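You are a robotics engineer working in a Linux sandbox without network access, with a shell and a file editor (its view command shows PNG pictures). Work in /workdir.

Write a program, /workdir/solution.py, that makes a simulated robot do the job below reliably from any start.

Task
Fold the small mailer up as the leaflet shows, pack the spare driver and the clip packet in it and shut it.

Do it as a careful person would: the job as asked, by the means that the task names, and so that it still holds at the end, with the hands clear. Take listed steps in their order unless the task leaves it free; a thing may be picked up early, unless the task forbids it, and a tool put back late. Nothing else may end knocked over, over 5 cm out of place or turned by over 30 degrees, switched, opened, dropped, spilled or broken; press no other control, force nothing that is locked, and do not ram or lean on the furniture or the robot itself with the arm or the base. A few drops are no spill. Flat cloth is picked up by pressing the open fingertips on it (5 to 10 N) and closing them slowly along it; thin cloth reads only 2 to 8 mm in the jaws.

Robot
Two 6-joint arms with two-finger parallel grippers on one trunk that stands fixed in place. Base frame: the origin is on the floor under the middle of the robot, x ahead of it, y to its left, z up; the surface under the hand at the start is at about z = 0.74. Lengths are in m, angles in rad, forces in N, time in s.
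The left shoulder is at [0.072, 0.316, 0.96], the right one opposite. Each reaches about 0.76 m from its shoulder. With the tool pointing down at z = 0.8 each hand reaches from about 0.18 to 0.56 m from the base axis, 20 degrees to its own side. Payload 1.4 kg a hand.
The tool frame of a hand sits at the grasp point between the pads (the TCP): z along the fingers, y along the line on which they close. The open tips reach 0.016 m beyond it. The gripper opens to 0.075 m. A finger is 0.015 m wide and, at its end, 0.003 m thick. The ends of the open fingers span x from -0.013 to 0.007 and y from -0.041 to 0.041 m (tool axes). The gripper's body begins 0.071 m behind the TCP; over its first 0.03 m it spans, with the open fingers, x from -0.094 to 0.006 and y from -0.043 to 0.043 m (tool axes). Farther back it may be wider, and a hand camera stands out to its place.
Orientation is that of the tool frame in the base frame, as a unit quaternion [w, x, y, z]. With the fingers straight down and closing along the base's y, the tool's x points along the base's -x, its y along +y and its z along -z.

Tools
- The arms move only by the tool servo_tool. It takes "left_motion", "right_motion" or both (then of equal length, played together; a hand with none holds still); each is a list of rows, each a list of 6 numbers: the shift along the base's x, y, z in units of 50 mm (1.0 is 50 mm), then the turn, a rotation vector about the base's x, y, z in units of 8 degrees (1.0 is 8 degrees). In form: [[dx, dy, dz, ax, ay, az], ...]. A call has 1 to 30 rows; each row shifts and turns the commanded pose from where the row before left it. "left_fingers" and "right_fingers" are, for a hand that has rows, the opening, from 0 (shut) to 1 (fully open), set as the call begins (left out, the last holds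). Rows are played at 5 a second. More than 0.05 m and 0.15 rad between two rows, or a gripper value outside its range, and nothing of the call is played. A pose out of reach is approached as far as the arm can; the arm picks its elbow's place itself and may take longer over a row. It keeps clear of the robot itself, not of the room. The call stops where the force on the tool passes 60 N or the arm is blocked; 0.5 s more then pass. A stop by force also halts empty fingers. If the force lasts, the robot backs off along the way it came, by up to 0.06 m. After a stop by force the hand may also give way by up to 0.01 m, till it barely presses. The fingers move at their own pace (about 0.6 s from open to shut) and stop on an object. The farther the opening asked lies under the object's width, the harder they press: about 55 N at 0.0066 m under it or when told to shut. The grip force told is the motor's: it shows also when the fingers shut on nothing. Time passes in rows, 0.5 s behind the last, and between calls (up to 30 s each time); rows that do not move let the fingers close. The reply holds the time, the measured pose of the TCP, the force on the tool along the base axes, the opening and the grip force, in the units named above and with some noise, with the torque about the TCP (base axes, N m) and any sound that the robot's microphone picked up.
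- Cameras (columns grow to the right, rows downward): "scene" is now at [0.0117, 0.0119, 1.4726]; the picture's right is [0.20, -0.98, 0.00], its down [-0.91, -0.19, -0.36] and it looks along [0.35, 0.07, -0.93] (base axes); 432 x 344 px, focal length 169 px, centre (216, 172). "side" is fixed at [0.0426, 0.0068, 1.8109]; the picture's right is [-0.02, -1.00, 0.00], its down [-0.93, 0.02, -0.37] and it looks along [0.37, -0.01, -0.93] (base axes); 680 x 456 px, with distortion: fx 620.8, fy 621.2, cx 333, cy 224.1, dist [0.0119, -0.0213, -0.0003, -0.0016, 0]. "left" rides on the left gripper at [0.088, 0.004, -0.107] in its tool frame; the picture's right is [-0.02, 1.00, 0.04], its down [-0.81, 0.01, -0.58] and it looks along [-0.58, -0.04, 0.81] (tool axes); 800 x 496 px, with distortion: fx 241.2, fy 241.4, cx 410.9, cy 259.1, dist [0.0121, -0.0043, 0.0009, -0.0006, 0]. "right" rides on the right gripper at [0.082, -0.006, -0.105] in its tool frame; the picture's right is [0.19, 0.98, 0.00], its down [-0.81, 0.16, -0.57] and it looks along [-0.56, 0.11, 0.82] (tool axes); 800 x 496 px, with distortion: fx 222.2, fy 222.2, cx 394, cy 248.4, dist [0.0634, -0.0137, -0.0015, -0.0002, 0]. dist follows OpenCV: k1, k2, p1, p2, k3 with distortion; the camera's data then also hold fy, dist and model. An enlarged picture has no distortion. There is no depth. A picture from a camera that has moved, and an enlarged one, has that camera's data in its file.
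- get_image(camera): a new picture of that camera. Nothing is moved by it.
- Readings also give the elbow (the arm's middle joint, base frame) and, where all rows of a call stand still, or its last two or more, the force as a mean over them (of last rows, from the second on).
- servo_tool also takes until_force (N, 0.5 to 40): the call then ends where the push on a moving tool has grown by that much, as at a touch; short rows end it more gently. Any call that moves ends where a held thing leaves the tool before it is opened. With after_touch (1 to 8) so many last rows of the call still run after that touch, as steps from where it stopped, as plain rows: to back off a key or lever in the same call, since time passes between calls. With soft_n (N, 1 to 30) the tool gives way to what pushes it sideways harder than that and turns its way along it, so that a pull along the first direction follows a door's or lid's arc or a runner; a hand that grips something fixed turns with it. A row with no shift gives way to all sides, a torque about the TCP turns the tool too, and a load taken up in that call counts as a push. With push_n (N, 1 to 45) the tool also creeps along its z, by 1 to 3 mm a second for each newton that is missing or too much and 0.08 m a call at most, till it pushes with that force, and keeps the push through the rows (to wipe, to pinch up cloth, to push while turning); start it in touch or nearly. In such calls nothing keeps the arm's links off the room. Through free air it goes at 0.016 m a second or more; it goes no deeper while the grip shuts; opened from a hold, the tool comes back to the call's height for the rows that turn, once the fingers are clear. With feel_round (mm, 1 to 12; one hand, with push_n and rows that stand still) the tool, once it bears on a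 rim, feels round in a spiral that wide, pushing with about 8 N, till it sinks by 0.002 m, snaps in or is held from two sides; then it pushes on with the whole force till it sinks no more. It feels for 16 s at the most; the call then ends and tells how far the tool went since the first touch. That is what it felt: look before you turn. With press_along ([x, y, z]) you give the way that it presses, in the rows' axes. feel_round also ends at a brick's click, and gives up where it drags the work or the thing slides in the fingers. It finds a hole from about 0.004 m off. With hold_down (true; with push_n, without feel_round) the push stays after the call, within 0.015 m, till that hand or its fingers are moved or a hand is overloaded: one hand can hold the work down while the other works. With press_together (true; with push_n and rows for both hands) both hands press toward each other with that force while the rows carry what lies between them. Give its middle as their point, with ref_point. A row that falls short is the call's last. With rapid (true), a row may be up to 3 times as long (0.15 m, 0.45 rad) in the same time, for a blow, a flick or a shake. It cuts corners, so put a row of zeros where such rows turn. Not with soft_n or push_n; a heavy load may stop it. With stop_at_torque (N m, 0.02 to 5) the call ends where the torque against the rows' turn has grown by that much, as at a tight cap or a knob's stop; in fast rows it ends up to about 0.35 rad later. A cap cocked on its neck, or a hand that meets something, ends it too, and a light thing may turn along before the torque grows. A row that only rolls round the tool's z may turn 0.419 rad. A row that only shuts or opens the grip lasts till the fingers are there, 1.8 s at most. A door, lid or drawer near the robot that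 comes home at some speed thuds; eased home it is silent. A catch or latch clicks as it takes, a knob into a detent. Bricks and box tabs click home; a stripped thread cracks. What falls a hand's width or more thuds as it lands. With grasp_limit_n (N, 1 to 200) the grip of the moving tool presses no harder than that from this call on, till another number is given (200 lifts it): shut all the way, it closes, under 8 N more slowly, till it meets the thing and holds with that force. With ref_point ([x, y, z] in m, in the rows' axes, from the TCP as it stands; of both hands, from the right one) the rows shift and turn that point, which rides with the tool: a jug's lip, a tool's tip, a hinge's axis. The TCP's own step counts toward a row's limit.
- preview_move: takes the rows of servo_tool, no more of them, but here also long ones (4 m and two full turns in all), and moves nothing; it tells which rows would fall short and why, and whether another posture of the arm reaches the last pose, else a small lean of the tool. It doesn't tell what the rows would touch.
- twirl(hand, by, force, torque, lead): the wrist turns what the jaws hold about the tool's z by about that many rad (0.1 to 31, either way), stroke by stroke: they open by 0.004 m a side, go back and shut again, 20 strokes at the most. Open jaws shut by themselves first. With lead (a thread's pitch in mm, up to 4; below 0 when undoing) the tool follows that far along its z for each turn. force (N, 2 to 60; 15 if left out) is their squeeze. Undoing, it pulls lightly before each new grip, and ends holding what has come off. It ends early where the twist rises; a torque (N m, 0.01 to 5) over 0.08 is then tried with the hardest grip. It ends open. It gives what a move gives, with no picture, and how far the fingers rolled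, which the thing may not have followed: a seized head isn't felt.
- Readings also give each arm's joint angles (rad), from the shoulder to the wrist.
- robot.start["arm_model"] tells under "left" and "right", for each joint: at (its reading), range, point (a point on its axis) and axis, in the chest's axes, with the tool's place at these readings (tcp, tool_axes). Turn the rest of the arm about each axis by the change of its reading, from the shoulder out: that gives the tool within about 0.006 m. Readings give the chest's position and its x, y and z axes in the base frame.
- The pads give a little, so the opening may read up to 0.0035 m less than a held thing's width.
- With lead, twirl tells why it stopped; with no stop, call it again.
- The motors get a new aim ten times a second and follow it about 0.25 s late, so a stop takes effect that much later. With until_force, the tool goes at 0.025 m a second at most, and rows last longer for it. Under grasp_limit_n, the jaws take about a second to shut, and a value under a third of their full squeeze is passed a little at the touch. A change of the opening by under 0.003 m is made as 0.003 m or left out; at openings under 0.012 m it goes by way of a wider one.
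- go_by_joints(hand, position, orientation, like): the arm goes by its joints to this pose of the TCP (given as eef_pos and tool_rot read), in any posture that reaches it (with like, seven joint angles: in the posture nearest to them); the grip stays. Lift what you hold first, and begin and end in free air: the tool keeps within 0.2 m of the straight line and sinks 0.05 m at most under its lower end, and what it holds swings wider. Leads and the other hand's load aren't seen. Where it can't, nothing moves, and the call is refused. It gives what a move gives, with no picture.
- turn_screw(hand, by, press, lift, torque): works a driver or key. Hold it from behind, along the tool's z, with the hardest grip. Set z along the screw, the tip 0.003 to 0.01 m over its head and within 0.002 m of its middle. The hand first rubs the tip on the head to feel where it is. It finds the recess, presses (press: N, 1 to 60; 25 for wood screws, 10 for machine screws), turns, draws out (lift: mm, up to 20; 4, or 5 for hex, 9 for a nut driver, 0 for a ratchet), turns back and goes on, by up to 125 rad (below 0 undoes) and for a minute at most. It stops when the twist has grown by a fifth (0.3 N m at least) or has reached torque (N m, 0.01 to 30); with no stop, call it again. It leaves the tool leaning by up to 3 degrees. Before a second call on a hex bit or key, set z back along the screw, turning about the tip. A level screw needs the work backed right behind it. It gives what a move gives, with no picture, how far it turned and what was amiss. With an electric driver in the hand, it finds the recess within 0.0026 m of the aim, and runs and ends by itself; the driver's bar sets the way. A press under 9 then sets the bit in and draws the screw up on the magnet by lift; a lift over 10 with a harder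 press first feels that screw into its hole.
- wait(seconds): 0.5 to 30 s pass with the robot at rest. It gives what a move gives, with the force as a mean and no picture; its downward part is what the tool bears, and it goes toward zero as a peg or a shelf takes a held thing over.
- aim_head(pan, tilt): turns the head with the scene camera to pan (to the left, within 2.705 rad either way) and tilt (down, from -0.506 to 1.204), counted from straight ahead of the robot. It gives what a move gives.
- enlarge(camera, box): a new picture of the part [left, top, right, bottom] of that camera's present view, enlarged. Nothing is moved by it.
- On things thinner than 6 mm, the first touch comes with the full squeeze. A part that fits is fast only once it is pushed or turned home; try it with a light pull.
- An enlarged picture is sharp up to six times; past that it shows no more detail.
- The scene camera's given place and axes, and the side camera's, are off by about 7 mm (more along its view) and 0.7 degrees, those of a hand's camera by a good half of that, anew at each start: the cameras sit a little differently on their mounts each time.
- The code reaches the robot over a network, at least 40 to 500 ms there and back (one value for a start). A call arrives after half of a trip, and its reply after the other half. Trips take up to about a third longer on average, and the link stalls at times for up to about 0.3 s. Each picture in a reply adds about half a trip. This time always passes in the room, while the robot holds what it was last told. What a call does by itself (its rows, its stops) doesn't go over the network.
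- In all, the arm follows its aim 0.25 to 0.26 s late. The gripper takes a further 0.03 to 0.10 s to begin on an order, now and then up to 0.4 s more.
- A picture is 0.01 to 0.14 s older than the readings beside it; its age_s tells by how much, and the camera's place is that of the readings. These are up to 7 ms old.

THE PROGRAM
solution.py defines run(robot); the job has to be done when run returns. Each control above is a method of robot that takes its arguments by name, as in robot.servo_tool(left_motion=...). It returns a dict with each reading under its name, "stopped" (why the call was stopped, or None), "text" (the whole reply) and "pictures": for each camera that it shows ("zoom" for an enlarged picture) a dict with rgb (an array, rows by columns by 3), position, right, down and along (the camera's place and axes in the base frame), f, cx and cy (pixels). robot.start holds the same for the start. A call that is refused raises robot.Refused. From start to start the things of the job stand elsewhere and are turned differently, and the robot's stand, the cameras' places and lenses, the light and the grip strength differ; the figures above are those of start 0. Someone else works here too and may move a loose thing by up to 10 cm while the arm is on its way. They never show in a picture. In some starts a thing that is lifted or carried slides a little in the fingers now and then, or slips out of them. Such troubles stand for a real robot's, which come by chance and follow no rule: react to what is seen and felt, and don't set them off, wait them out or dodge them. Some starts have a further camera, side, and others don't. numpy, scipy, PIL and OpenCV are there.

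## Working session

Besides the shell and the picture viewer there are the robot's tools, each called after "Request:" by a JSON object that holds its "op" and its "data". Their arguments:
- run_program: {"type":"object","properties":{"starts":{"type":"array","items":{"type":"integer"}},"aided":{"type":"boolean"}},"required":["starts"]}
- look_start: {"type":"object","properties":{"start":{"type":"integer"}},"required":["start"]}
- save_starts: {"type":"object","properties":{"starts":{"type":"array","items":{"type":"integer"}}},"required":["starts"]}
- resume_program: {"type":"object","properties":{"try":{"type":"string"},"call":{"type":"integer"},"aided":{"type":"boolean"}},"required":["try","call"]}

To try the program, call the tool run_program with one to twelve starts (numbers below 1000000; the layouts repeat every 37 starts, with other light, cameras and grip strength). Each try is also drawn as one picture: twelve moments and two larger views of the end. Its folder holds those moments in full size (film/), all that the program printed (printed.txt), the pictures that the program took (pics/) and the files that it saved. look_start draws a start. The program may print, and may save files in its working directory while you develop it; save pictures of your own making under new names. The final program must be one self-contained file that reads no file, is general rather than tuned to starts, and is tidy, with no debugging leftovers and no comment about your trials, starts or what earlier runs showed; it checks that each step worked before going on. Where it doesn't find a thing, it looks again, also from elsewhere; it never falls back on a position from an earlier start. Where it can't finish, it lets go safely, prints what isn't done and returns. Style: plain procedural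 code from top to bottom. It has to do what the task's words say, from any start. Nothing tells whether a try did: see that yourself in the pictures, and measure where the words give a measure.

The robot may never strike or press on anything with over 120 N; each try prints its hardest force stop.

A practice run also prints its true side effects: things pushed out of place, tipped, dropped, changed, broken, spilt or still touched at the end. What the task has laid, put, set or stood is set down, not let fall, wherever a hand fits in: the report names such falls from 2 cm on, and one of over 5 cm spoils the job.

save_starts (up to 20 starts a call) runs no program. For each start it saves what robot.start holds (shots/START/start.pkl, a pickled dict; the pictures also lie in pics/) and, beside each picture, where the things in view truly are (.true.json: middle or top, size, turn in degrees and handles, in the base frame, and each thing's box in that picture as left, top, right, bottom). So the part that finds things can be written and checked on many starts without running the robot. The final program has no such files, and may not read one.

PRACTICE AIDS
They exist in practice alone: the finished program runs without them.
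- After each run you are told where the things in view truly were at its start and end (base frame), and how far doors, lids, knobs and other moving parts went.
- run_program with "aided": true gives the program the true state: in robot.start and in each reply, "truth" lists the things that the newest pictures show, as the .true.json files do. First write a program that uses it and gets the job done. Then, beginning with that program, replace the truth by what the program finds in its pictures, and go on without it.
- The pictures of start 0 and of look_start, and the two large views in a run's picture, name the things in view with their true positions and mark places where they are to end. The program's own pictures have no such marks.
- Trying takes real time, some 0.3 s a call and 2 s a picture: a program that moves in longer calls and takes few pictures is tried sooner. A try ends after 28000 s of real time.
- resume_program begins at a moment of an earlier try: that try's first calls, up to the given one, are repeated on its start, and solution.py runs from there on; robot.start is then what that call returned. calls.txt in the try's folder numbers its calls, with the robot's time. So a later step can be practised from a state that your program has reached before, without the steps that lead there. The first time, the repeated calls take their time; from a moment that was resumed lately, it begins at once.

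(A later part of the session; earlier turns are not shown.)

```bash
cd /workdir; cat src/f_folds.py
```

```text
# ---------------------------------------------------------------- the front and back wall

def expect(angles):
    """Note the folds that a step should leave; the next look checks them."""
    S['expected'].update(angles)


def pry(role, crease, out, camera, span, angle, side_lean=0):
    """Start a flap that lies flat: one finger stands at its crease, the other grips its edge and tilts it up."""
    out = np.array(out)
    s = np.sign(out @ [sin(camera), -cos(camera)])

    def way(tilt, z, down=0, inward=0, slack=0):
        lean = (3 - tilt) * out + side_lean * np.array([cos(camera), sin(camera)])
        bears = crease + (.3 * span * out if tilt < 1 else 0 * out)
        return loaded(at([*crease, z], camera, *lean, -s * (span + slack) / 2), [*(-inward * out), -down], [*bears, z])

    approach(role, way(0, 90), jaws=span + 11)
    act(role, way(0, 10))
    act(role, [way(0, 1), way(0, 1, 5)], step=6)
    act(role, way(0, 1, 5), jaws=span, still=1)
    act(role, [way(0, 1, 17), way(0, 1, 34)], step=15)
    act(role, way(0, 1, 34, 4), jaws=0, grip=12, still=3)
    for k in (2, 4, 6, 8):
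        act(role, [way(angle * n / 8, 1, 34, 4) for n in (k - 1, k)], step=10)
    wait(2)
    act(role, way(angle, 1, 17), jaws=span + 12, grip=200)
    act(role, [way(angle, 1, slack=12), way(angle - 5, 25, slack=12), way(3, 80)], step=20)


def start_tuck():
    expect({'tuck': 21})
    pry(L, (-20, 205), (0, 1), 180, 55.7, 39, 8)


def start_back_wall():
    """Slide a finger under the raised tuck and the lid, and lift them until the back crease gives."""
    def fork(p, lean, force=(0, 0, 0)):
        return at(p, 180, 0, lean, 37.5, force)

    def under(angle, force):
        point, push = on_panel('back', {'back': angle}, [20, 178, -CARD])
        return fork(point, np.interp(angle, [15, 75], [69, 38]), push * force)

    expect({'back': 35, 'lid': 0, 'tuck': S['folds']['tuck']})
    floor = at([60, 10, 2], 180, 0, -40, -2)
    hold_down(R, floor, 18)
    approach(L, fork([20, 300, 60], 60), jaws=75)
    act(L, fork([20, 272, 8], 69))
    act(L, [fork([20, 235, 3], 69), fork([20, 200, 4], 69, [0, -1, 0]), fork([20, 180, 6], 69, [0, -1.5, .5])], step=12)
    act(L, [under(a, 1.5) for a in np.arange(7.5, 76, 7.5)], step=15)
    wait(3)
    act(L, [under(a, 0) for a in (60, 45, 33)] + [fork([20, 244, 123], 60)], step=25)
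    ease_off(R, floor, 18)


def wall_angle(role, s):
    """How far the front (s = -1) or back wall is folded, going by the fingertip that pushes it."""
    _, y, z = apply(inv(S['box']) @ hand_pose(who(role)), [0, 0, TIP])
    return bearing([s * y - 51.5, z]) + 1


def push_against(role, path, hold, **args):
    """Push along a path while the other hand, which is at the waypoint hold, takes up most of the force along y."""
    other = None if hold is None else [loaded(hold, hold[:3, 4] - [0, .7 * way[1, 4], 0]) for way in path]
    act(role, path, other=other, **args)


def overfold(role, way, s, hold=None):
    """Push a wall on until it will spring back to upright, and give the crease time to set."""
    for force in range(8, 23, 2):
        angle = wall_angle(role, s)
        if angle > 150.5 + 2 * S['try']:
            break
        push_against(role, [way(angle + 4, force)], hold, step=12, still=2)
    wait(5)
    push_against(role, [way(a, 0) for a in (145, 130, 110, 90, 70, 55)], hold, jaws=5, step=20)


def fold_back_wall():
    def way(angle, force):
        radius = np.interp(angle, [40, 90, 130], [105, 60, 54])
        point, push = on_panel('back', {'back': angle}, [40, 51.5 + radius, -2.5])
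        return at(point, 180, 0, np.interp(angle, [90, 145], [62, 45]), -2, push * force * 50 / radius)

    expect({'back': 90, 'left back ear': -28, 'right back ear': -28})
    front = at([55, -90, 2], 170, 0, -56, -2)
    hold_down(R, front, 11, 70)
    act(R, loaded(front, [0, 2, -11]))
    approach(L, at([40, 290, 70], 180, 0, 62), jaws=0)
    act(L, [at([40, 260, 60], 180, 0, 62), way(25, 0)])
    act(L, [way(a - 2, a / 30) for a in range(30, 141, 10)] + [way(140, 5)], step=15)
    overfold(L, way, 1)
    ease_off(R, front, 11)
    act(L, at([20, 200, 120], 180, 0, 40))


def start_front_wall():
    expect({'front': 13})
    pry(R, (40, -47), (0, -1), 180, 62.4, 34, 10)


def fold_front_wall():
    def way(angle, force):
        point, push = on_panel('front', {'front': angle}, [48, -99, -2.5])
        return at(point, 180, np.interp(angle, [60, 120], [0, 11]),
                  np.interp(angle, [15, 45, 120, 160], [-54, -62, -58, -43]), 2, push * force)

    expect({'front': 90, 'back': 80, 'left front ear': -28, 'right front ear': -28})
    approach(L, at([-190, 160, 140], 180, -10, 0), jaws=0)
    act(L, [at([-170, -10, 100], 180, -22, -5), at([-25, 3, 50], 180, -24, -7)])
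    floor = at([-15, 15, 2], 180, -24, -7)
    hold_down(L, floor, 32, 25)
    approach(R, at([48, -190, 70], 180, 0, -50), jaws=0)
    act(R, [at([48, -130, 3], 180, 0, -54), at([48, -105, 1], 180, 0, -54)], step=15)
    angle, force = 10, 3.5
    for _ in range(12):
        push_against(R, [way(angle + 9, force), way(angle + 18, force)], pressed(floor, 32), step=12)
        behind, angle = angle + 18 - wall_angle(R, -1), wall_angle(R, -1)
        force = np.clip(force + .12 * behind, 3, 10)
        if angle > 126:
            break
    overfold(R, way, -1, pressed(floor, 32))
    act(R, at([30, -150, 80], 180, 0, -50), step=20)
    upright = at([-15, 15, 2], 180, -24, 2)
    act(L, [pressed(upright, force) for force in (20, 12, 3)], jaws=6, step=15)
    act(L, [pressed(upright, -3), at([-25, 5, 30], 180, -24, -5)], step=12)
    act(L, [at([-170, -10, 100], 180, -22, -5), at([-190, 160, 140], 180, -10, 0)])


def carry_mailer():
    """Take the mailer by its front wall, or by its lid while that wall is down, and slide it to its place."""
    wall, way = 'front', at([-52, -51.5, 36], 180, -25, 0)
    if S['folds']['front'] < 70:
        wall, way = 'back', at([-62, 51.5, 115], 180, -40, 0)
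    way = panel_pose(wall, S['folds']) @ inv(panel_pose(wall, {wall: 90})) @ way
    start, goal, clear = S['box'], S['place'], pose([-100, 0, 15]) @ drawn(way, 70)
    round_the_lid = at([-200, 100, 140], 180, -10, 0)
    approach(L, round_the_lid if abs(start[0, 0]) > .7 else clear, jaws=40)
    act(L, [clear, drawn(way, 70), way])
    close_jaws(who(L), placed(way), 15)
    if gap(who(L)) > .8:
        change = inv(start) @ goal
        go({who(L): [start @ frame(t * change[:3, 3], rz=t * bearing(change[:, 0])) @ inv(start) @ placed(way)
                     for t in np.linspace(0, 1, 3 + int(abs(bearing(change[:, 0])) / 6))[1:]]}, still=1)
        S['box'] = goal
    act(L, way, jaws=40, grip=200, still=1)
    act(L, [drawn(way, 70), clear])


# ---------------------------------------------------------------- the sides

EAR_ANGLES = (-40, 0, 45, 90, 135)
EAR_POSTURES = {  # the camera's bearing and the wrist's leans at those angles of the ear
    'front': ((210, -5, -38), (200, -15, -38), (220, -35, -30), (255, -48, -18), (265, -55, -13)),
    'back': ((243, -52, 2), (243, -53, 7), (245, -55, 8), (270, -55, -22), (270, -55, -30))}
BESIDE = at([-190, -30, 120], 270, -20, -20)
FLOOR_HOLD = at([35, 0, 2], 352, 30, -20)


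def start_side():
    expect({own('inner'): 18})
    pry(L, (-142, -22), (-1, 0), 270, 66.7, 38, 15)


def fold_ear(wall, s):
    ear = f'left {wall} ear'

    def way(angle, force):
        folds = {wall: np.interp(angle, [-50, 0, 90, 135], [82, 87, 87, 84]), ear: angle}
        point, push = on_panel(ear, folds, [-119.8, s * 62.5, -5])
        return at(point, *[np.interp(angle, EAR_ANGLES, v) for v in zip(*EAR_POSTURES[wall])], force=push * force)

    expect({own(wall + ' ear'): 87})
    entry = (210, -10, -30) if s < 0 else (260, -52, -5)
    act(L, [at([x, s * y, z], *entry) for x, y, z in ((-160, 90, 40), (-135, 102, 25), (-110, 98, 12))])
    act(L, [way(a, 1.5) for a in range(-30, 136, 15)], step=12)
    act(L, way(147 + 4 * s + 4 * S['try'], 2 + .3 * S['try']), step=12)
    wait(5)
    act(L, [way(a, 0) for a in (130, 110, 85, 65)] + [at([-160, 0, 40], 270, -50, -15)], step=20)


def fold_ears():
    floor = at([25, 0, 2], 0, 25, -12)
    hold_down(R, floor, 18)
    approach(L, at([-170, -110, 110], 240, -25, -25), jaws=0)
    for wall, s in (('front', -1), ('back', 1)):
        if S['folds'][own(wall + ' ear')] < 81:
            fold_ear(wall, s)
    ease_off(R, floor, 18)


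def raise_side():
    def way(x, z, lean, force=0):
        return at([x, -22, z], 270, -lean, 0, 2, np.array([.5, 0, .8]) * force)

    expect({own('outer'): 35, own('inner'): 20})
    hold_down(R, FLOOR_HOLD, 18)
    approach(L, way(-250, 50, 40), jaws=0)
    act(L, way(-230, 4, 54))
    act(L, way(-204, 1, 54), step=12)
    arc = (-198, 15, 56), (-187, 35, 60), (-172, 55, 62), (-152, 75, 62), (-125, 90, 62), (-95, 97, 55)
    act(L, [way(*point, 1) for point in arc], step=10)
    wait(4)
    act(L, [way(-125, 90, 55), way(-200, 55, 65)])
    ease_off(R, FLOOR_HOLD, 18)


def crease_side():
    """Pinch the side at the top of its outer wall and bend it there, so that it will roll at both creases."""
    def way(outer, slope, off=0):
        point, _ = on_panel('left outer', {'left outer': outer}, [-146.4, -15, 0])
        return frame(point, ry=slope - 90) @ at([0, 0, off], 270, 0, -28)

    outer = S['folds'][own('outer')]
    slope = outer + S['folds'][own('top')] + S['folds'][own('inner')]
    expect({own('outer'): 32, own('top'): 45, own('inner'): 15})
    approach(L, way(outer, slope - 20, 90), jaws=36)
    act(L, way(outer, slope, 80))
    act(L, way(outer, slope), step=15)
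    act(L, way(outer, slope), jaws=0, still=2)
    act(L, [way(33, 70), way(30, 85), way(24, 100), way(17, 113)], step=8)
    wait(6)
    act(L, [way(24, 100), way(32, 90)], step=8)
    act(L, way(32, 90), jaws=30, still=1)
    act(L, [way(32, 88, 80), BESIDE])


def straighten_walls():
    """Nudge the front and back wall upright, so that their ears lie low enough for the side to roll over."""
    def behind_wing(angle, x=-114, force=0):
        return at(on_panel('back', {'back': angle}, [x, 168, -7])[0], 270, -55, -15, force=[0, -force, 0])

    def before_front(x, y, force=0):
        return at([x, y, 45], 180, -25, -20, force=[0, force, 0])

    hold_down(R, FLOOR_HOLD, 18)
    if S['folds']['back'] < 85:
        expect({'back': 90})
        approach(L, at([-220, 0, 110], 270, -45, -15), jaws=0)
        act(L, [behind_wing(52, -170), behind_wing(52)])
        act(L, [behind_wing(70), behind_wing(93, force=1 + .5 * S['try'])], step=15)
        act(L, [behind_wing(72), behind_wing(72, -220)])
    if S['folds']['front'] < 85:
        expect({'front': 88})
        approach(L, at([-220, -90, 100], 225, -25, -20), jaws=0)
        act(L, [before_front(-150, -100), before_front(-70, -100), before_front(-70, -75)])
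        act(L, [before_front(-70, -58), before_front(-70, -55, 1.5 + S['try'])], step=8)
        act(L, [before_front(-70, -100), before_front(-150, -100)])
    ease_off(R, FLOOR_HOLD, 18)


def astride_side(x, z, lean, span=44, force=(0, 0, 0)):
    """Waypoint with the outer fingertip at x and z, and the force at the inner one."""
    way = frame([x, -4, z], ry=-lean) @ at([0, 0, 0], 270, 0, -28, span / 2)
    return loaded(way, force, apply(way, [0, -span / 2, TIP]))


def roll_side():
    """Stand the outer wall up with one finger while the other rolls the inner wall over the ears."""
    way = astride_side
    hold_down(R, FLOOR_HOLD, 18)
    approach(L, way(-200, 100, 40), jaws=44)
    act(L, [way(-175, 20, 66), way(-135, 12, 68), way(-124, 21, 66, force=(.5, 0, .5)),
            way(-110, 35, 60, force=(1, 0, 0))], step=12)
    act(L, [way(-89, 40, 50, force=(2, 0, 0)), way(-89, 40, 30, force=(2, 0, 0)),
            way(-89, 38, 22, force=(1.5, 0, -2))], step=8)
    act(L, [way(-89, 30, 16, force=(1.5, 0, -2)), way(-89, 24, 12, force=(1.5, 0, -3)),
            way(-89.5, 7, 7, force=(1, 0, -3))], step=8)
    lock_side()


def regrip_side():
    hold_down(R, FLOOR_HOLD, 18)
    approach(L, pose([0, -20, 0]) @ astride_side(-98, 90, 6, 32), jaws=32)
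    act(L, astride_side(-98, 10, 3, 32), step=15)
    lock_side()


def lock_side():
    """Squeeze the rolled wall, rocking so that its tab rides over the floor, then push the tab into its slot."""
    way, clicks = astride_side, S['clicks']
    expect({own('outer'): 90, own('top'): 81, own('inner'): 98})
    act(L, way(-89.5, 7, 1, 32, (.5, 0, -1)), jaws=32, still=1)
    act(L, way(-89.8, 11, -1, 26), jaws=0, grip=30, still=3)
    for lean in (9, 0, 8, 0, 7, 0):
        span = gap(who(L))
        if span < 9.3 and lean:
            break
        act(L, way(-89.8, 11, lean, max(span - 6, 9.6)), jaws=0, grip=30 if span > 15 else 50, turn_step=3, still=1)
    for lean, grip, force in ((-7, 50, 20), (-7, 25, 24), (-4, 12, 24), (0, 12, 2)):
        act(L, way(-89.8, 9, lean, 9.6, (0, 0, -force)), jaws=0, grip=grip, step=20, turn_step=4, still=2)
    act(L, way(-90, 10, 6, 10), jaws=55, grip=200, still=2)
    act(L, pose([0, -20, 0]) @ way(-90, 90, 10, 10))
    ease_off(R, FLOOR_HOLD, 18)
    ridge = at([-83, -3, 62], 200, -10, -25)
    act(L, raised(ridge, 30), jaws=0)
    act(L, [raised(ridge, 6)] + [loaded(ridge, [f / 10, 0, -f]) for f in (0, 6, 14 + S['try'])], step=8, still=2)
    act(L, [pressed(ridge, 4), raised(ridge, 10), raised(ridge, 40)], step=15)
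    if S['clicks'] > clicks:
        S['locked'].add(who(L))
        expect({'front': 89.3, 'back': 91.2, own('front ear'): 89.5, own('back ear'): 89.5})


# ---------------------------------------------------------------- the lid

LID_GRIP = mirrored(at([-52, 51.5, 105], 0, -55, 0))
WING_PINCH = at([-47, 50, 105], 0, -55, 0)
RIDGE_HOLD = at([85, 0, 60], 250, 15, -4)
BACKSTOP = at([10, 61, 49], 290, 62, 0, force=(0, -.6, 0))
TUCK_ANGLES = (10, 45, 90, 135, 170)
TUCK_POSTURES = (290, -70, -20), (290, -55, -12), (280, -40, -20), (270, -30, -45), (260, -25, -55)


def grip_lid():
    """Pinch the upright lid from the side, and bring the mailer back to its place by it."""
    approach(R, at([210, 0, 170], 230, 40, -10), jaws=40)
    way = with_lid(LID_GRIP, S['folds']['lid'])
    act(R, drawn(way, 120))
    act(R, way, step=20)
    act(R, way, jaws=0, still=2)
    S['box'] = S['place']
    act(R, LID_GRIP, step=10, still=2)


def release_lid():
    act(R, LID_GRIP, jaws=40, still=1)
    act(R, drawn(LID_GRIP, 130))


def push_flap(path, **args):
    """Push a flap of the lid while the hand that holds the lid takes up the force."""
    act(L, path, other=[loaded(LID_GRIP, -way[:3, 4], way[:3, 5]) for way in path], **args)


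def sweep_flap(way, goal, force):
    """Push a flap round to the goal. Where the fingertip lags, wait for it and push harder. Returns the last force."""
    angle = 0
    for _ in range(14):
        aim = min(angle + 24, goal)
        path = [way((angle + aim) / 2, force), way(aim, force)]
        push_flap(path, step=12)
        behind = lag(L, path[1]) @ path[1][:3, 4] / force
        angle, force = aim - np.clip(2 * (behind - 4), 0, 24), np.clip(force + .15 * (behind - 1), 3, 9)
        if angle == goal:
            break
    return force


def fold_tuck():
    """Fold the tuck only so far that it still springs against the front wall: that holds the lid shut."""
    def way(angle, force, off=4):
        point, push = on_panel('tuck', {'back': 90, 'tuck': angle}, [-20, 244, -off])
        return at(point, *[np.interp(angle, TUCK_ANGLES, v) for v in zip(*TUCK_POSTURES)], force=push * force)

    expect({'tuck': 65})
    above = at([-140, 0, 230], 280, -55, -20)
    grip_lid()
    approach(L, above, jaws=0)
    act(L, raised(way(5, 0, 12), 45))
    act(L, way(5, 0, 12), step=20)
    sweep_flap(way, 113 + 6 * S['try'], 4.5 + S['try'])
    wait(5)
    push_flap([way(a, 0) for a in range(110, 29, -20)], step=20)
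    act(L, above)
    release_lid()


def pinch_wing():
    """Sweep a wing round with one finger and pinch it flat against the lid: then two layers are in the jaws."""
    def way(angle, force, jaws=75, off=4):
        point, push = on_panel('left wing', {'back': 90, 'left wing': angle}, [-107, 156.5, -off])
        return at(point, 0, -55, 0, jaws / 2 + 1.5, push * force)

    approach(L, drawn(way(0, 0, off=15), 70), jaws=75)
    for attempt in range(3):
        act(L, way(0, 0, off=15), step=20)
        force = sweep_flap(way, 150, 3.5 + attempt)
        for jaws in (60, 45, 30, 15):
            push_flap([way(150 + (75 - jaws) / 4, force, jaws)], jaws=jaws)
        act(L, pose([0, -1.5, 0]) @ WING_PINCH, jaws=0, other=LID_GRIP, still=2)
        wait(4)
        if gap(who(L)) > 3.6:
            return
        act(L, WING_PINCH, jaws=75, still=2)
        act(L, [drawn(WING_PINCH, 130), drawn(way(0, 0, off=15), 70)])
    raise InterruptedError('the wing slips off the finger')


def with_lid(way, angle):
    """A waypoint on the upright lid, carried along as the lid swings to an angle."""
    return panel_pose('lid', {'back': 90, 'lid': angle}) @ inv(panel_pose('lid', {'back': 90})) @ way


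def fold_wings():
    """Fold both wings, and while both hands pinch them, bend the lid's own crease."""
    expect({'lid': 24, 'left wing': 103, 'right wing': 103})
    S['flip'] = False
    grip_lid()
    pinch_wing()
    release_lid()
    S['flip'] = True
    pinch_wing()
    act_both([pressed(with_lid(WING_PINCH, a), 3) for a in range(9, 55, 9)], step=12)
    wait(5)
    act_both([with_lid(WING_PINCH, a) for a in (45, 35, 24)], step=12)
    clear = with_lid(pose([0, -28, 0]) @ WING_PINCH, 24)
    act_both(clear, jaws=75, step=10, still=1)
    act_both(drawn(clear, 90), step=12)


def square_wing():
    """A pinched wing leans inward. Reach in under the tuck and draw it out until it stands square."""
    def way(x):
        return at(on_panel('lid', S['folds'], [x, 157, 37])[0], 160, -20, -58)

    expect({own('wing'): 90})
    hold_down(R, RIDGE_HOLD, 7)
    approach(L, drawn(way(-55), 90), jaws=0)
    act(L, way(-50), step=15)
    act(L, way(-68.5), step=8, still=1)
    act(L, [way(-55), drawn(way(-55), 90)], step=15)
    ease_off(R, pose([5, 0, 0]) @ RIDGE_HOLD, 7)


def nudge_wings():
    """Push the wings in a little, lest they catch on the side walls."""
    way = at(on_panel('lid', S['folds'], [-80 + 2 * S['try'], 168, 33])[0], 0, -55, 0)
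    approach(L, drawn(way, 90), jaws=0)
    approach(R, mirrored(drawn(way, 90)), jaws=0)
    act_both([drawn(way, 20), way], step=10, still=1)
    act_both(drawn(way, 110))


def tuck_in():
    """Fold the tuck in with one finger, close the other on the lid, and steer the tuck in behind the front wall.
    The other hand lies behind the box, so that it doesn't slide away."""
    def on_tuck(lid, tuck, jaws=75, share=1):
        point, push = on_panel('tuck', {'back': 90, 'lid': lid, 'tuck': tuck}, [16, 239, -CARD])
        way = frame(point, rx=np.interp(tuck, [65, 112], [2, 12])) @ at([0, 0, 0], 180, -25, 0, -jaws / 2)
        return loaded(way, share * push * np.interp(tuck, [62, 112], [1, 3.5]) + extra)

    def on_lid(lid, jaws, inward, down=1.3, tilt=None):
        T = panel_pose('lid', {'back': 90, 'lid': lid})
        tilt = np.interp(lid, [40, 60], [12, 24]) if tilt is None else tilt
        way = frame(apply(T, [16, 180, -CARD]), rx=tilt) @ at([0, 0, 0], 180, -25, 0, jaws / 2)
        return loaded(way, T[:3, :3] @ [0, -inward, down])

    def too_high():
        return -lag(L, on_lid(72, jaws, 0))[2]

    if S['try'] and S['folds']['lid'] < 36:
        nudge_wings()
    extra = np.zeros(3)
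    start = S['folds']['lid'] + S['folds']['back'] - 90, S['folds']['tuck']
    expect({'front': 90, 'back': 90.5, 'lid': 90, 'tuck': 88, 'left wing': 90, 'right wing': 90})
    approach(R, pose([0, -30, 0]) @ drawn(BACKSTOP, 140), jaws=0)
    act(R, [pose([0, 6, 0]) @ drawn(BACKSTOP, d) for d in (110, 0)] + [pressed(BACKSTOP, 0)], step=20)
    approach(L, pose([-120, 0, 50]) @ pressed(on_tuck(*start), 0), jaws=75)
    act(L, [pose([-40, 0, 0]) @ raised(on_tuck(*start), 30), raised(on_tuck(*start), 8)])
    for angles in np.linspace(start, (40, 112), 4):
        push_against(L, [on_tuck(*angles)], BACKSTOP, step=6)
        extra = np.clip(extra + .1 * lag(L, on_tuck(*angles)), -2, 2)
    for jaws in (65, 55, 46, 40):
        push_against(L, [on_tuck(40, 112, jaws, .8)], BACKSTOP, jaws=jaws)
    jaws = 30 if S['try'] else 33
    lowering = [on_lid(a, jaws, 3.2 + .5 * S['try']) for a in (45, 52, 58, 64, 72)]
    push_against(L, lowering, BACKSTOP, jaws=jaws, step=6, still=1)
    for down in (2.5, 4, 5, 6):
        if not 2 < too_high() < 24:
            break
        if too_high() > 11 and down > 2.5:  # the tuck stands on the front wall
            jaws -= 4
        push_against(L, [on_lid(72, jaws, 2.5, down)], BACKSTOP, jaws=jaws, still=1)
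    if too_high() > 11:
        raise InterruptedError('the lid is stuck')
    for jaws, tilt in ((39, 14), (50, 5), (75, 5)):
        act(L, on_lid(74, jaws, 1.4, 2.2, tilt), jaws=jaws, other=pressed(BACKSTOP, 0))
    act(L, [on_lid(a, 75, 1, down, 5) for a, down in ((80, 3), (90, 4), (91, 8), (91, 13))], step=8)
    act(R, [pose([0, 6, 0]) @ drawn(BACKSTOP, d) for d in (0, 130)], step=20)
    wait(6)
    act(L, [on_lid(90, 75, 0, 4, 5), on_lid(88, 75, 0, 0, 5), raised(on_lid(88, 75, 0, 0, 5), 100)], step=12)


def press_lid():
    def way(lid, force):
        return pressed(at(on_panel('lid', {'back': 90, 'lid': lid}, [0, 185, -3])[0], 180, -15, 0), force)

    start = S['folds']['lid']
    expect({'lid': 90, 'tuck': 88})
    approach(L, raised(way(start, 0), 50), jaws=0)
    act(L, [way(start, 0), way(90, 4), way(91, 14)], step=8)
    wait(8)
    ease_off(L, way(90, 0), 14)
```

```bash
cd /workdir; cat src/g_main.py src/b_model.py
```

```text
# ---------------------------------------------------------------- the job

def perform(step):
    """Do a step, or let go if it is cut short, and bring the hands back to their sides."""
    for action in (step, stand_by, stand_by):
        try:
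            action()
            if action is stand_by:
                return
        except (InterruptedError, S['robot'].Refused):
            let_go()
    raise RuntimeError("the hands can't be drawn back")


def bring_to_place():
    """Carry the mailer to its place, if it has strayed from there and can be gripped."""
    for _ in range(4):
        off = inv(S['place']) @ S['box']
        if norm(off[:2, 3]) < 25 and abs(bearing(off[:, 0])) < 7 or S['folds']['back'] < 65 or S['folds']['tuck'] > 45:
            return
        perform(carry_mailer)
        look()
    raise RuntimeError("it can't be brought to its place")


def work_through(failure, *stages):
    """Each stage is a step and a test of its result. Always do the step after the last result that shows."""
    tries, S['try'] = [0] * len(stages), 0
    while True:
        k = max([k + 1 for k, (_, done) in enumerate(stages) if done()], default=0)
        if k == len(stages):
            return
        if tries[k] == 4:
            raise RuntimeError(failure)
        S['try'] = tries[k]
        tries[k] += 1
        bring_to_place()
        perform(stages[k][0])
        look()


def folded(angle, *names):
    return lambda: all(S['folds'][name] >= angle for name in names)


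def stands(wall):
    return lambda: S['folds'][wall] >= 86 - 2 * S['try']


def side_started():
    return on_panel(own('inner'), S['folds'], [-208 * SIDE[who(L)], 0, 0])[0][2] > 7


def side_rolled():
    outer, top, inner = (S['folds'][own(name)] for name in ('outer', 'top', 'inner'))
    return outer > 80 and outer + top + inner > 255


def tuck_inside():
    """A tuck that rests on the outside of the front wall pushes the lid far open."""
    return S['folds']['lid'] > 64


def is_shut():
    return S['folds']['lid'] > 88.5 - 1.5 * S['try']


def clear_table():
    for name in (DRIVER, PACKET):
        find_item(name)
    for name in (DRIVER, PACKET) * 6:
        if not is_parked(name):
            stand_by(WIDE, 180)
            perform(lambda: park(name))
            find_item(DRIVER)
            find_item(PACKET)
    if not (is_parked(DRIVER) and is_parked(PACKET)):
        raise RuntimeError('there is no room to fold the mailer')


def place_blank():
    """Make room, bring the blank to its working place and look at it there."""
    clear_table()
    find_blank()
    yaw = 0 if S['box'][0, 0] > 0 else 180
    slide_to(turning_place(), None, 50)
    slide_to(turning_place(), yaw, 60)
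    slide_to(apply(working_place(yaw), MIDDLE), yaw, 10)
    return sight_closely()


def fold_box():
    S['flip'] = S['box'][0, 0] < 0
    S['place'] = working_place(180 * S['flip'])
    work_through("the back wall doesn't stay up", (start_tuck, folded(8, 'tuck')),
                 (start_back_wall, folded(18, 'back')), (fold_back_wall, stands('back')))
    work_through("the front wall doesn't stay up", (start_front_wall, folded(6, 'front')),
                 (fold_front_wall, stands('front')))
    S['place'] = working_place(-90)
    bring_to_place()
    for S['flip'] in (False, True):
        work_through("a side can't be lifted", (start_side, side_started))
    for S['flip'] in (False, True):
        work_through("the ears don't stay in", (fold_ears, folded(79, own('front ear'), own('back ear'))))
    for S['flip'] in (True, False):
        creased = folded(30, own('top'))
        work_through("a side wall doesn't lock", (start_side, side_started), (raise_side, folded(18, own('outer'))),
                     (crease_side, creased), (straighten_walls, lambda: creased() and folded(83, 'front', 'back')()),
                     (roll_side, side_rolled), (regrip_side, lambda: side_rolled() and who(L) in S['locked']))


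def pack_box():
    for name in (DRIVER, PACKET):
        find_item(name)
        for _ in range(6):
            if is_packed(name):
                break
            bring_to_place()
            perform(lambda: pack(name) if handy_grip(S['items'][name]) else park(name))
            look()
            find_item(name)
        else:
            raise RuntimeError(f"the {name} can't be packed")


def shut_box():
    S['flip'] = False
    work_through("the tuck doesn't stay folded", (fold_tuck, folded(50, 'tuck')))
    work_through("the wings don't stay folded", (fold_wings, folded(55, 'left wing', 'right wing')))
    for S['flip'] in (True, False):
        perform(square_wing)
        look()
    work_through("the lid doesn't stay shut", (tuck_in, tuck_inside), (press_lid, is_shut))


def run(robot):
    S.update(robot=robot, reply=robot.start, clicks=0, flip=False, table=741, head=np.zeros(6), rounds=[],
             cal=dict.fromkeys(SIDE, CAL_MEAN), trims=dict.fromkeys(SIDE, 0), tips={L: [], R: []},
             colours={}, items={}, folds=dict.fromkeys(PANELS, 0), expected={}, locked=set())
    S['cmd'] = {h: reading(h) for h in SIDE}
    left_to_do = 'folded, packed and shut'
    try:
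        stand_by(WIDE, 180)
        call('aim_head', pan=0, tilt=1.0)
        find_blank()
        calibrate_from(sight_from_above)
        stand_by(WIDE, 180)
        S['edge'] = find_table_edge()
        calibrate_from(place_blank)
        fold_box()
        left_to_do = 'packed and shut'
        pack_box()
        left_to_do = 'shut'
        shut_box()
    except (RuntimeError, InterruptedError, robot.Refused) as trouble:
        let_go()
        print(f'The mailer is not {left_to_do}: {trouble}.')


# ---------------------------------------------------------------- the mailer

def mailer_panels():
    """For each panel of the flat blank: its parent, a point on its crease, the direction away from the
    crease, and its corners."""
    halves = {
        'floor': (None, (0, 0), (0, 0), [(88.3, -51.5), (88.3, 51.5)]),
        'front': ('floor', (0, -51.5), (0, -1), [(84.8, -109.4), (84.8, -51)]),
        'back': ('floor', (0, 51.5), (0, 1), [(84.8, 51), (84.8, 109.4)]),
        'lid': ('back', (0, 109.4), (0, 1), [(77, 109), (77, 209)]),
        'tuck': ('lid', (0, 209), (0, 1), [(72.4, 208.5), (72.4, 242), (66, 254), (53, 260.7)])}
    sided = {
        'front ear': ('front', 84.8, [(84.3, -54.8), (132, -54.8), (132, -91), (106.8, -105.8), (84.3, -107.2)]),
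        'back ear': ('back', 84.8, [(84.3, 54.8), (132, 54.8), (132, 91), (106.8, 105.8), (84.3, 107.2)]),
        'outer': ('floor', 88.3, [(87.8, -52.9), (146.4, -52.9), (146.4, 52.9), (87.8, 52.9)]),
        'top': ('outer', 146.4, [(145.4, -48.7), (154, -48.5), (154, 48.5), (145.4, 48.7)]),
        'inner': ('top', 153, [(152.5, -48.5), (208.7, -45.6), (208.7, 45.6), (152.5, 48.5)]),
        'wing': ('lid', 77, [(76.5, 112.3), (92.6, 116.7), (110, 131.5), (125.9, 154.4), (125.9, 184.7),
                             (76.5, 202.6)])}
    panels = {name: (parent, point, way, np.array(half + [(-x, y) for x, y in half[::-1]]))
              for name, (parent, point, way, half) in halves.items()}
    for (side, s), (name, (parent, x, corners)) in product(SIDE.items(), sided.items()):
        parent = parent if parent in halves else f'{side} {parent}'
        panels[f'{side} {name}'] = (parent, (-s * x, 0), (-s, 0), np.array(corners) * [-s, 1])
    return panels


PANELS = mailer_panels()
CARD = 1.5  # half of the card's thickness
HALF_OUTLINE = [
    (0, -98.3), (5.5, -99.8), (9.6, -103.9), (11.1, -109.4), (84.8, -109.4), (85, -107.2), (106.8, -105.8),
    (132.1, -91.2), (132.1, -58.8), (128, -54.8), (84.8, -54.8), (84.8, -51.5), (88.2, -51.5), (94, -52.9),
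    (146.3, -52.9), (146.3, -48.7), (208.7, -45.6), (208.7, -10.2), (211.9, -7.8), (211.9, 7.8), (208.7, 10.2),
    (208.7, 45.6), (146.3, 48.7), (146.3, 52.9), (94, 52.9), (88.2, 51.5), (84.8, 51.5), (84.8, 54.8), (128, 54.8),
    (132.1, 58.8), (132.1, 91.2), (106.8, 105.8), (85, 107.2), (84.8, 109.4), (77, 109.4), (77, 112.3),
    (85.5, 113.6), (92.6, 116.7), (101.4, 122.8), (110, 131.5), (120, 144.6), (125.9, 154.4), (125.9, 184.7),
    (77, 202.6), (77, 209), (72.4, 209), (72.4, 238.5), (71, 246.5), (66.2, 254), (58.7, 259.1), (50.7, 260.7)]
OUTLINE = np.array([(x, y, CARD) for x, y in HALF_OUTLINE] + [(-x, y, CARD) for x, y in HALF_OUTLINE[:0:-1]])
MIDDLE = np.array([0, 50, 0])  # of the flat blank


def panel_pose(name, folds):
    """Takes a point of a panel from its place in the flat blank to its place in the folded mailer."""
    parent, (x, y), (dx, dy), _ = PANELS[name]
    if parent is None:
        return np.eye(4)
    angle = folds.get(name, 0)
    return panel_pose(parent, folds) @ frame([x, y, 0], angle * dy, -angle * dx) @ pose([-x, -y, 0])


def on_panel(name, folds, point):
    """A point of a panel when so folded, and the direction in which a push folds it further."""
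    T = panel_pose(name, folds)
    return apply(T, point), T[:3, 2]


def own(name):
    """The name of such a panel on the side that is being worked on."""
    return f'{who(L)} {name}'
```

```bash
cd /workdir; cat src/a_arm.py
```

```text
"""Fold the small mailer, pack the spare driver and the clip packet in it, and shut it.

Lengths are in mm and forces in N. Angles are in degrees, joint angles in rad.
The mailer's frame lies in the middle of its floor, with y toward the lid and z up.
Each fold is written for one side; with S['flip'] set it is mirrored and the hands swap roles.
"""
from itertools import product

import cv2
import numpy as np
from numpy.linalg import inv, norm
from scipy.ndimage import map_coordinates
from scipy.optimize import least_squares
from scipy.spatial.transform import Rotation

S = {}  # what is known at present: readings, calibration, the mailer's pose and its folds


# ---------------------------------------------------------------- geometry

def sin(a):
    return np.sin(np.radians(a))


def cos(a):
    return np.cos(np.radians(a))


def bearing(v):
    return np.degrees(np.arctan2(v[1], v[0]))


def pose(p, R=np.eye(3)):
    T = np.eye(4)
    T[:3, :3], T[:3, 3] = R, p
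    return T


def rot(v):
    """Rotation matrix of a rotation vector in rad."""
    return cv2.Rodrigues(np.array(v, float))[0]


def rotvec(R):
    return Rotation.from_matrix(R).as_rotvec()


def frame(p=(0, 0, 0), rx=0, ry=0, rz=0):
    """Pose at p, turned by a rotation vector in degrees."""
    return pose(p, rot(np.radians([rx, ry, rz])))


def twist(x):
    return pose(x[:3], rot(x[3:]))


def apply(T, points):
    return np.asarray(points) @ T[:3, :3].T + T[:3, 3]


# ---------------------------------------------------------------- the arms

L, R = 'left', 'right'
SIDE = {L: 1, R: -1}
OTHER = {L: R, R: L}
TIP = 17.5  # from the TCP to the fingertips
WRIST = np.array([44, 0, 166.2])  # from the wrist to the TCP, in tool axes
LIMITS = np.array([[-2.58, 2.58], [-1.53, 2.05], [0.40, 3.05], [-1.53, 1.53], [-1.53, 1.53], [-2.05, 2.05]])
STIFFNESS = np.array([80, 80, 80, 10, 10, 10.])  # N m / rad, of the motors
FLEX = np.array([.001, .001, .0018, .0055, .0055, .0055])  # rad / N m, which the motors don't read
LEAD = 130  # the farthest that a command may lie from the hand, or the arm counts as blocked
# An arm's calibration: 6 joint offsets, its mount's pose, 4 joints' sag, and its camera's pose.
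CAL_MEAN = np.r_[np.zeros(12), FLEX[1:5], np.zeros(6)]
CAL_SPREAD = np.r_[[.012] * 3, [.035] * 3, [5] * 3, [.007] * 3, .001, .001, .003, .003, [4] * 3, [.006] * 3]


def chain(h, q):
    """The TCP's pose at joint angles q, with a point on each joint's axis and the axes."""
    shoulder = np.array([60, 300 * SIDE[h], 960.])
    turned = rot([0, 0, q[0]])
    out, across, up = turned.T
    forearm = q[1] + q[2] - .2402
    p1 = shoulder + 20 * out
    p2 = p1 + 264 * (np.sin(q[1]) * out + np.cos(q[1]) * up)
    p3 = p2 + 252.3 * (np.sin(forearm) * out + np.cos(forearm) * up)
    pitched = turned @ rot([0, q[1] + q[2] + q[3], 0])
    p4 = p3 + 74 * pitched[:, 2]
    tool = pitched @ rot([q[4], 0, 0]) @ rot([0, 0, q[5]])
    return (pose(p4 + tool @ WRIST, tool), np.array([shoulder, p1, p2, p3, p4, p4]),
            np.array([up, across, across, across, pitched[:, 0], tool[:, 2]]))


def joints(h, T):
    """The joint angles that bring the TCP to T."""
    w = apply(T, -WRIST) - [60, 300 * SIDE[h], 960]
    swing = np.arctan2(w[1], w[0])
    tool = rot([0, 0, -swing]) @ T[:3, :3]
    pitch = np.arctan2(tool[0, 2], tool[2, 2]) % (2 * np.pi)
    r, z = np.hypot(w[0], w[1]) - 20 - 74 * np.sin(pitch), w[2] - 74 * np.cos(pitch)
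    bend = np.arccos(np.clip((r * r + z * z - 264 ** 2 - 252.3 ** 2) / (2 * 264 * 252.3), -1, 1))
    lift = np.arctan2(r, z) - np.arctan2(252.3 * np.sin(bend), 264 + 252.3 * np.cos(bend))
    return np.array([swing, lift, bend + .2402, pitch - lift - bend - .2402,
                     -np.arcsin(np.clip(tool[1, 2], -1, 1)), np.arctan2(tool[1, 0], tool[1, 1])])


def margin(h, T):
    """How far, in rad, the joints stay from their limits at T."""
    q = joints(h, T)
    return min((q - LIMITS[:, 0]).min(), (LIMITS[:, 1] - q).min())


def posture(h, T):
    """The joint angles at T, and the torques of the arm's own weight on the joints."""
    q = joints(h, T)
    _, P, axes = chain(h, q)
    motor = P[4] + 40 * axes[5]
    middles = np.array([(P[1] + P[2]) / 2, (P[2] + P[3]) / 2, (P[3] + P[4]) / 2, motor, .7 * motor + .3 * T[:3, 3]])
    weights = 9.8 * np.array([1.3, 1, .45, .4, .6])
    torques = np.zeros(6)
    for j in range(1, 6):
        moment = weights[j - 1:] @ (middles[j - 1:] - P[j]) / 1000
        torques[j] = moment[0] * axes[j, 1] - moment[1] * axes[j, 0]
    return q, torques


def true_pose(h, q, torques, cal):
    """Where the TCP truly is when the motors read q."""
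    mount = pose([60, 300 * SIDE[h], 920])
    bent = q + cal[:6] + np.r_[0, cal[12:16], 0] * torques
    return mount @ twist(cal[6:12]) @ inv(mount) @ chain(h, bent)[0]


def reading(h):
    return pose(1000 * np.array(S['reply'][h + '_eef_pos']),
                Rotation.from_quat(np.roll(S['reply'][h + '_tool_rot'], -1)).as_matrix())


def hand_pose(h):
    """Where the TCP truly is now, with the arm bent by what it presses on."""
    q, torques = posture(h, reading(h))
    return true_pose(h, q - FLEX * STIFFNESS * (joints(h, S['cmd'][h]) - q), torques, S['cal'][h])


# ---------------------------------------------------------------- moving
# A waypoint is a 4 x 6 array: the TCP's pose, the force to exert and the point where it acts.

def at(p, camera, lean_x=0, lean_y=0, finger=0, force=(0, 0, 0)):
    """Waypoint with a fingertip at p. The hand's camera is on the side with the given bearing, the
    wrist leans toward x and y, and finger tells how far along the tool's y that fingertip is."""
    T = frame(p, -lean_y, lean_x) @ frame(rz=camera) @ frame(rx=180) @ pose([0, -finger, -TIP])
    return np.c_[T, [*force, 0], [*p, 1]]


def loaded(way, force, point=None):
    """The same waypoint with another force."""
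    return np.c_[way[:, :4], [*force, 0], way[:, 5] if point is None else [*point, 1]]


def pressed(way, force):
    return loaded(way, [0, 0, -force])


def raised(way, height):
    return pose([0, 0, height]) @ pressed(way, 0)


def drawn(way, distance):
    """The waypoint drawn back along the fingers."""
    return pose(-distance * way[:3, 2]) @ pressed(way, 0)


def mirrored(way):
    return np.diag([-1., 1, 1, 1]) @ way @ np.diag([1., -1, 1, 1, 1, 1])


def within_limits(h, T, point):
    """The joint angles for T, or, where the joints don't allow it, for T turned a little about the point."""
    def misses(q):
        change = chain(h, q)[0] @ inv(T)
        return np.r_[apply(change, point) - point, 20 * rotvec(change[:3, :3])]

    if margin(h, T) > 0:
        return joints(h, T)
    fit = least_squares(misses, np.clip(joints(h, T), *(LIMITS + [.01, -.01]).T), bounds=LIMITS.T, max_nfev=20)
    if norm(fit.fun) > 5:
        raise InterruptedError('a pose is out of reach')
    return fit.x


def command(h, way):
    """The pose to command so that the soft arm comes to the waypoint and exerts its force."""
    T = goal = way[:, :4]
    for _ in range(3):
        q, torques = posture(h, T)
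        T = chain(h, q)[0] @ inv(true_pose(h, q, torques, S['cal'][h])) @ goal
    point = apply(T @ inv(goal), way[:3, 5])
    q = within_limits(h, T, point)
    T, P, axes = chain(h, q)
    ahead = np.cross(axes, point - P) @ way[:3, 4] / 1000 * (1 / STIFFNESS + FLEX)
    lead = norm(chain(h, q + ahead)[0][:3, 3] - T[:3, 3])
    return chain(h, np.clip(q + ahead * LEAD / max(lead, LEAD), *LIMITS.T))[0]


def call(name, **args):
    reply = getattr(S['robot'], name)(**args)
    if 'left_eef_pos' in reply:
        S['reply'] = reply
    S['clicks'] += reply['text'].count('click')
    return reply


def play(goals, step, turn_step, still, args):
    """Send the rows that lead each hand through its commanded poses. Returns why it ended early, or ''."""
    rows = {h: [] for h in goals}
    for i in range(max(map(len, goals.values()))):
        shifts = {}
        for h, poses in goals.items():
            start, end = S['cmd'][h], poses[min(i, len(poses) - 1)]
            shifts[h] = np.r_[end[:3, 3] - start[:3, 3], np.degrees(rotvec(end[:3, :3] @ start[:3, :3].T))]
            S['cmd'][h] = end
        n = 1 + int(max(max(norm(d[:3]) / step, norm(d[3:]) / turn_step) for d in shifts.values()))
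        for h, d in shifts.items():
            rows[h] += [(d / n / [50, 50, 50, 8, 8, 8]).tolist()] * n
    rows = {h + '_motion': own + [[0] * 6] * still for h, own in rows.items()}
    for first in range(0, max(map(len, rows.values())), 30):
        reply = call('servo_tool', **{key: own[first:first + 30] for key, own in rows.items()}, **args)
        if reply['stopped'] or 'out of reach' in reply['text']:
            S['cmd'].update({h: reading(h) for h in (SIDE if reply['stopped'] else goals)})
            return reply['stopped'] or 'a pose is out of reach'
    return ''


def go(paths, jaws=None, grip=None, step=30, turn_step=7, still=0):
    """Move the hands through waypoints in the base frame. jaws holds openings, grip limits their force."""
    args = {h + '_fingers': min(gap / 75, 1) for h, gap in (jaws or {}).items()}
    if grip:
        args['grasp_limit_n'] = grip
    goals = {h: [command(h, way) for way in np.reshape(path, (-1, 4, 6))] for h, path in paths.items()}
    ends = {h: [goals[h][-1] if h in goals else S['cmd'][h]] for h in SIDE}
    for _ in range(3):
        why = play(goals, step, turn_step, still, args)
        if 'left the tool' not in why:
            break
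        goals = ends  # card that gives way in the jaws also ends a call, and both hands slacken
    if why:
        raise InterruptedError(why)


def who(role):
    return OTHER[role] if S['flip'] else role


def placed(path):
    """Waypoints given in the mailer's frame, in the base frame."""
    return S['box'] @ (mirrored(np.array(path)) if S['flip'] else np.array(path))


def act(role, path, jaws=None, other=None, **args):
    """Move one hand, and with other the second one too, through waypoints in the mailer's frame."""
    h = who(role)
    paths = {h: placed(path)} if other is None else {h: placed(path), OTHER[h]: placed(other)}
    go(paths, None if jaws is None else {h: jaws}, **args)


def act_both(path, jaws=None, **args):
    """Move the two hands as mirror images of each other."""
    go({who(L): placed(path), who(R): placed(mirrored(np.array(path)))},
       None if jaws is None else {L: jaws, R: jaws}, **args)


def shortfall(h, way):
    """By how much the fingertip has stayed short of a waypoint."""
    return way[:3, 5] - apply(hand_pose(h) @ inv(way[:, :4]), way[:3, 5])


def lag(role, way):
    """The shortfall from a waypoint in the mailer's frame."""
    return shortfall(who(role), placed(way)) @ S['box'][:3, :3] * [-1 if S['flip'] else 1, 1, 1]


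def gap(h):
    return 1000 * S['reply'][h + '_finger_gap']


def wait(seconds):
    call('wait', seconds=seconds)


def close_jaws(h, way, grip):
    """Shut the jaws with a limited force, and wait until they have stopped."""
    for _ in range(6):
        before = gap(h)
        go({h: way}, {h: 0}, grip=grip, still=3)
        if before - gap(h) < 1:
            return


def trim(h):
    """In free air the readings show what is being commanded; keep the own count in line with them."""
    error = inv(S['cmd'][h]) @ reading(h)
    if norm(error[:3, 3]) > 12 or norm(rotvec(error[:3, :3])) > .04:
        S['trims'][h] = 0
    S['trims'][h] = min(S['trims'][h] + 1, 8)
    S['cmd'][h] = S['cmd'][h] @ twist(np.r_[error[:3, 3], rotvec(error[:3, :3])] / S['trims'][h])


def swing_to(h, way):
    """Waypoints along a straight line to way, turning the wrist the way round that its joints allow."""
    start = hand_pose(h)
    q0, q1 = joints(h, start), joints(h, way)
    path = []
    for t in (1 / 3, 2 / 3):
        swung = chain(h, q0 * (1 - t) + q1 * t)[0]
        straight = pose(start[:3, 3] * (1 - t) + way[:3, 3] * t, swung[:3, :3])
        path.append((straight if margin(h, straight) > .05 else swung) @ inv(way[:, :4]) @ way)
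    return path + [way]


def approach(role, way, jaws):
    """Bring a hand through free air to a waypoint in the mailer's frame."""
    h = who(role)
    go({h: swing_to(h, placed(way))}, {h: jaws}, step=40)


def hold_down(role, way, force, run_up=110):
    """Set a fingertip on the card and keep pressing."""
    approach(role, drawn(way, run_up), jaws=0)
    act(role, drawn(way, 7))
    way = pose(lag(role, drawn(way, 7)) * [.7, .7, 0]) @ way
    act(role, [way, pressed(way, 3)], step=6)
    if lag(role, way)[2] > 6:
        raise InterruptedError('the finger has missed the card')
    act(role, [pressed(way, force * k / 3) for k in (1, 2, 3)], step=15)


def ease_off(role, way, force):
    """End what hold_down began and draw the hand back. The jaws part, lest card be caught between them."""
    act(role, [pressed(way, f) for f in (force * 2 / 3, force / 3, 3)], jaws=6, step=20)
    act(role, [pressed(way, -3), raised(drawn(way, 30), 10)], step=12)
    act(role, raised(drawn(way, 90), 10))


def stand_by(place=(330, 340, 170), camera=125):
    """Bring both hands, open, to their own sides, with their cameras toward the middle."""
    x, y, z = place
    go({h: swing_to(h, at([x, s * y, S['table'] + z], s * camera)) for h, s in SIDE.items()},
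       {L: 75, R: 75}, grip=200, step=40, still=1)
    for h in SIDE:
        trim(h)


def let_go():
    """Take the force off both hands, open them, draw them back, lift them over the lid and swing them aside."""
    jaws = {h: gap(h) + 25 if gap(h) > 1 else 6 for h in SIDE}
    for (back, lift, swing), h in product(((0, 0, 0), (80, 0, 0), (0, 1, 0), (0, 1, 1)), SIDE):
        q = joints(h, hand_pose(h) @ pose([0, 0, -back]))
        q[1] -= lift * np.clip((S['table'] + 300 - hand_pose(h)[2, 3]) / 450, 0, .6)
        q[0] -= swing * SIDE[h] * min(SIDE[h] * q[0], 0)
        T = chain(h, np.clip(q, *LIMITS.T))[0]
        try:
            go({h: np.c_[T, np.zeros(4), T[:, 3]]}, {h: jaws[h]}, grip=200, step=15 + 20 * swing, still=2)
        except (InterruptedError, S['robot'].Refused):
            continue
        if swing:
            trim(h)
```

```bash
cd /workdir; ls runs/100_start321 runs/100_start321/film; ls runs/100_start321/pics | tail -12
```

```text
runs/100_start321:
calls.txt
film
film.png
pics
printed.txt
solution.py

runs/100_start321/film:
00_0s.png
01_41s.png
02_70s.png
03_123s.png
04_172s.png
05_234s.png
06_373s.png
07_495s.png
08_631s.png
09_782s.png
10_917s.png
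11_1075s.png
431_zoom.json
431_zoom.png
447_zoom.json
447_zoom.png
459_zoom.json
459_zoom.png
486_zoom.json
486_zoom.png
488_zoom.json
488_zoom.png
490_left.json
490_left.png
```

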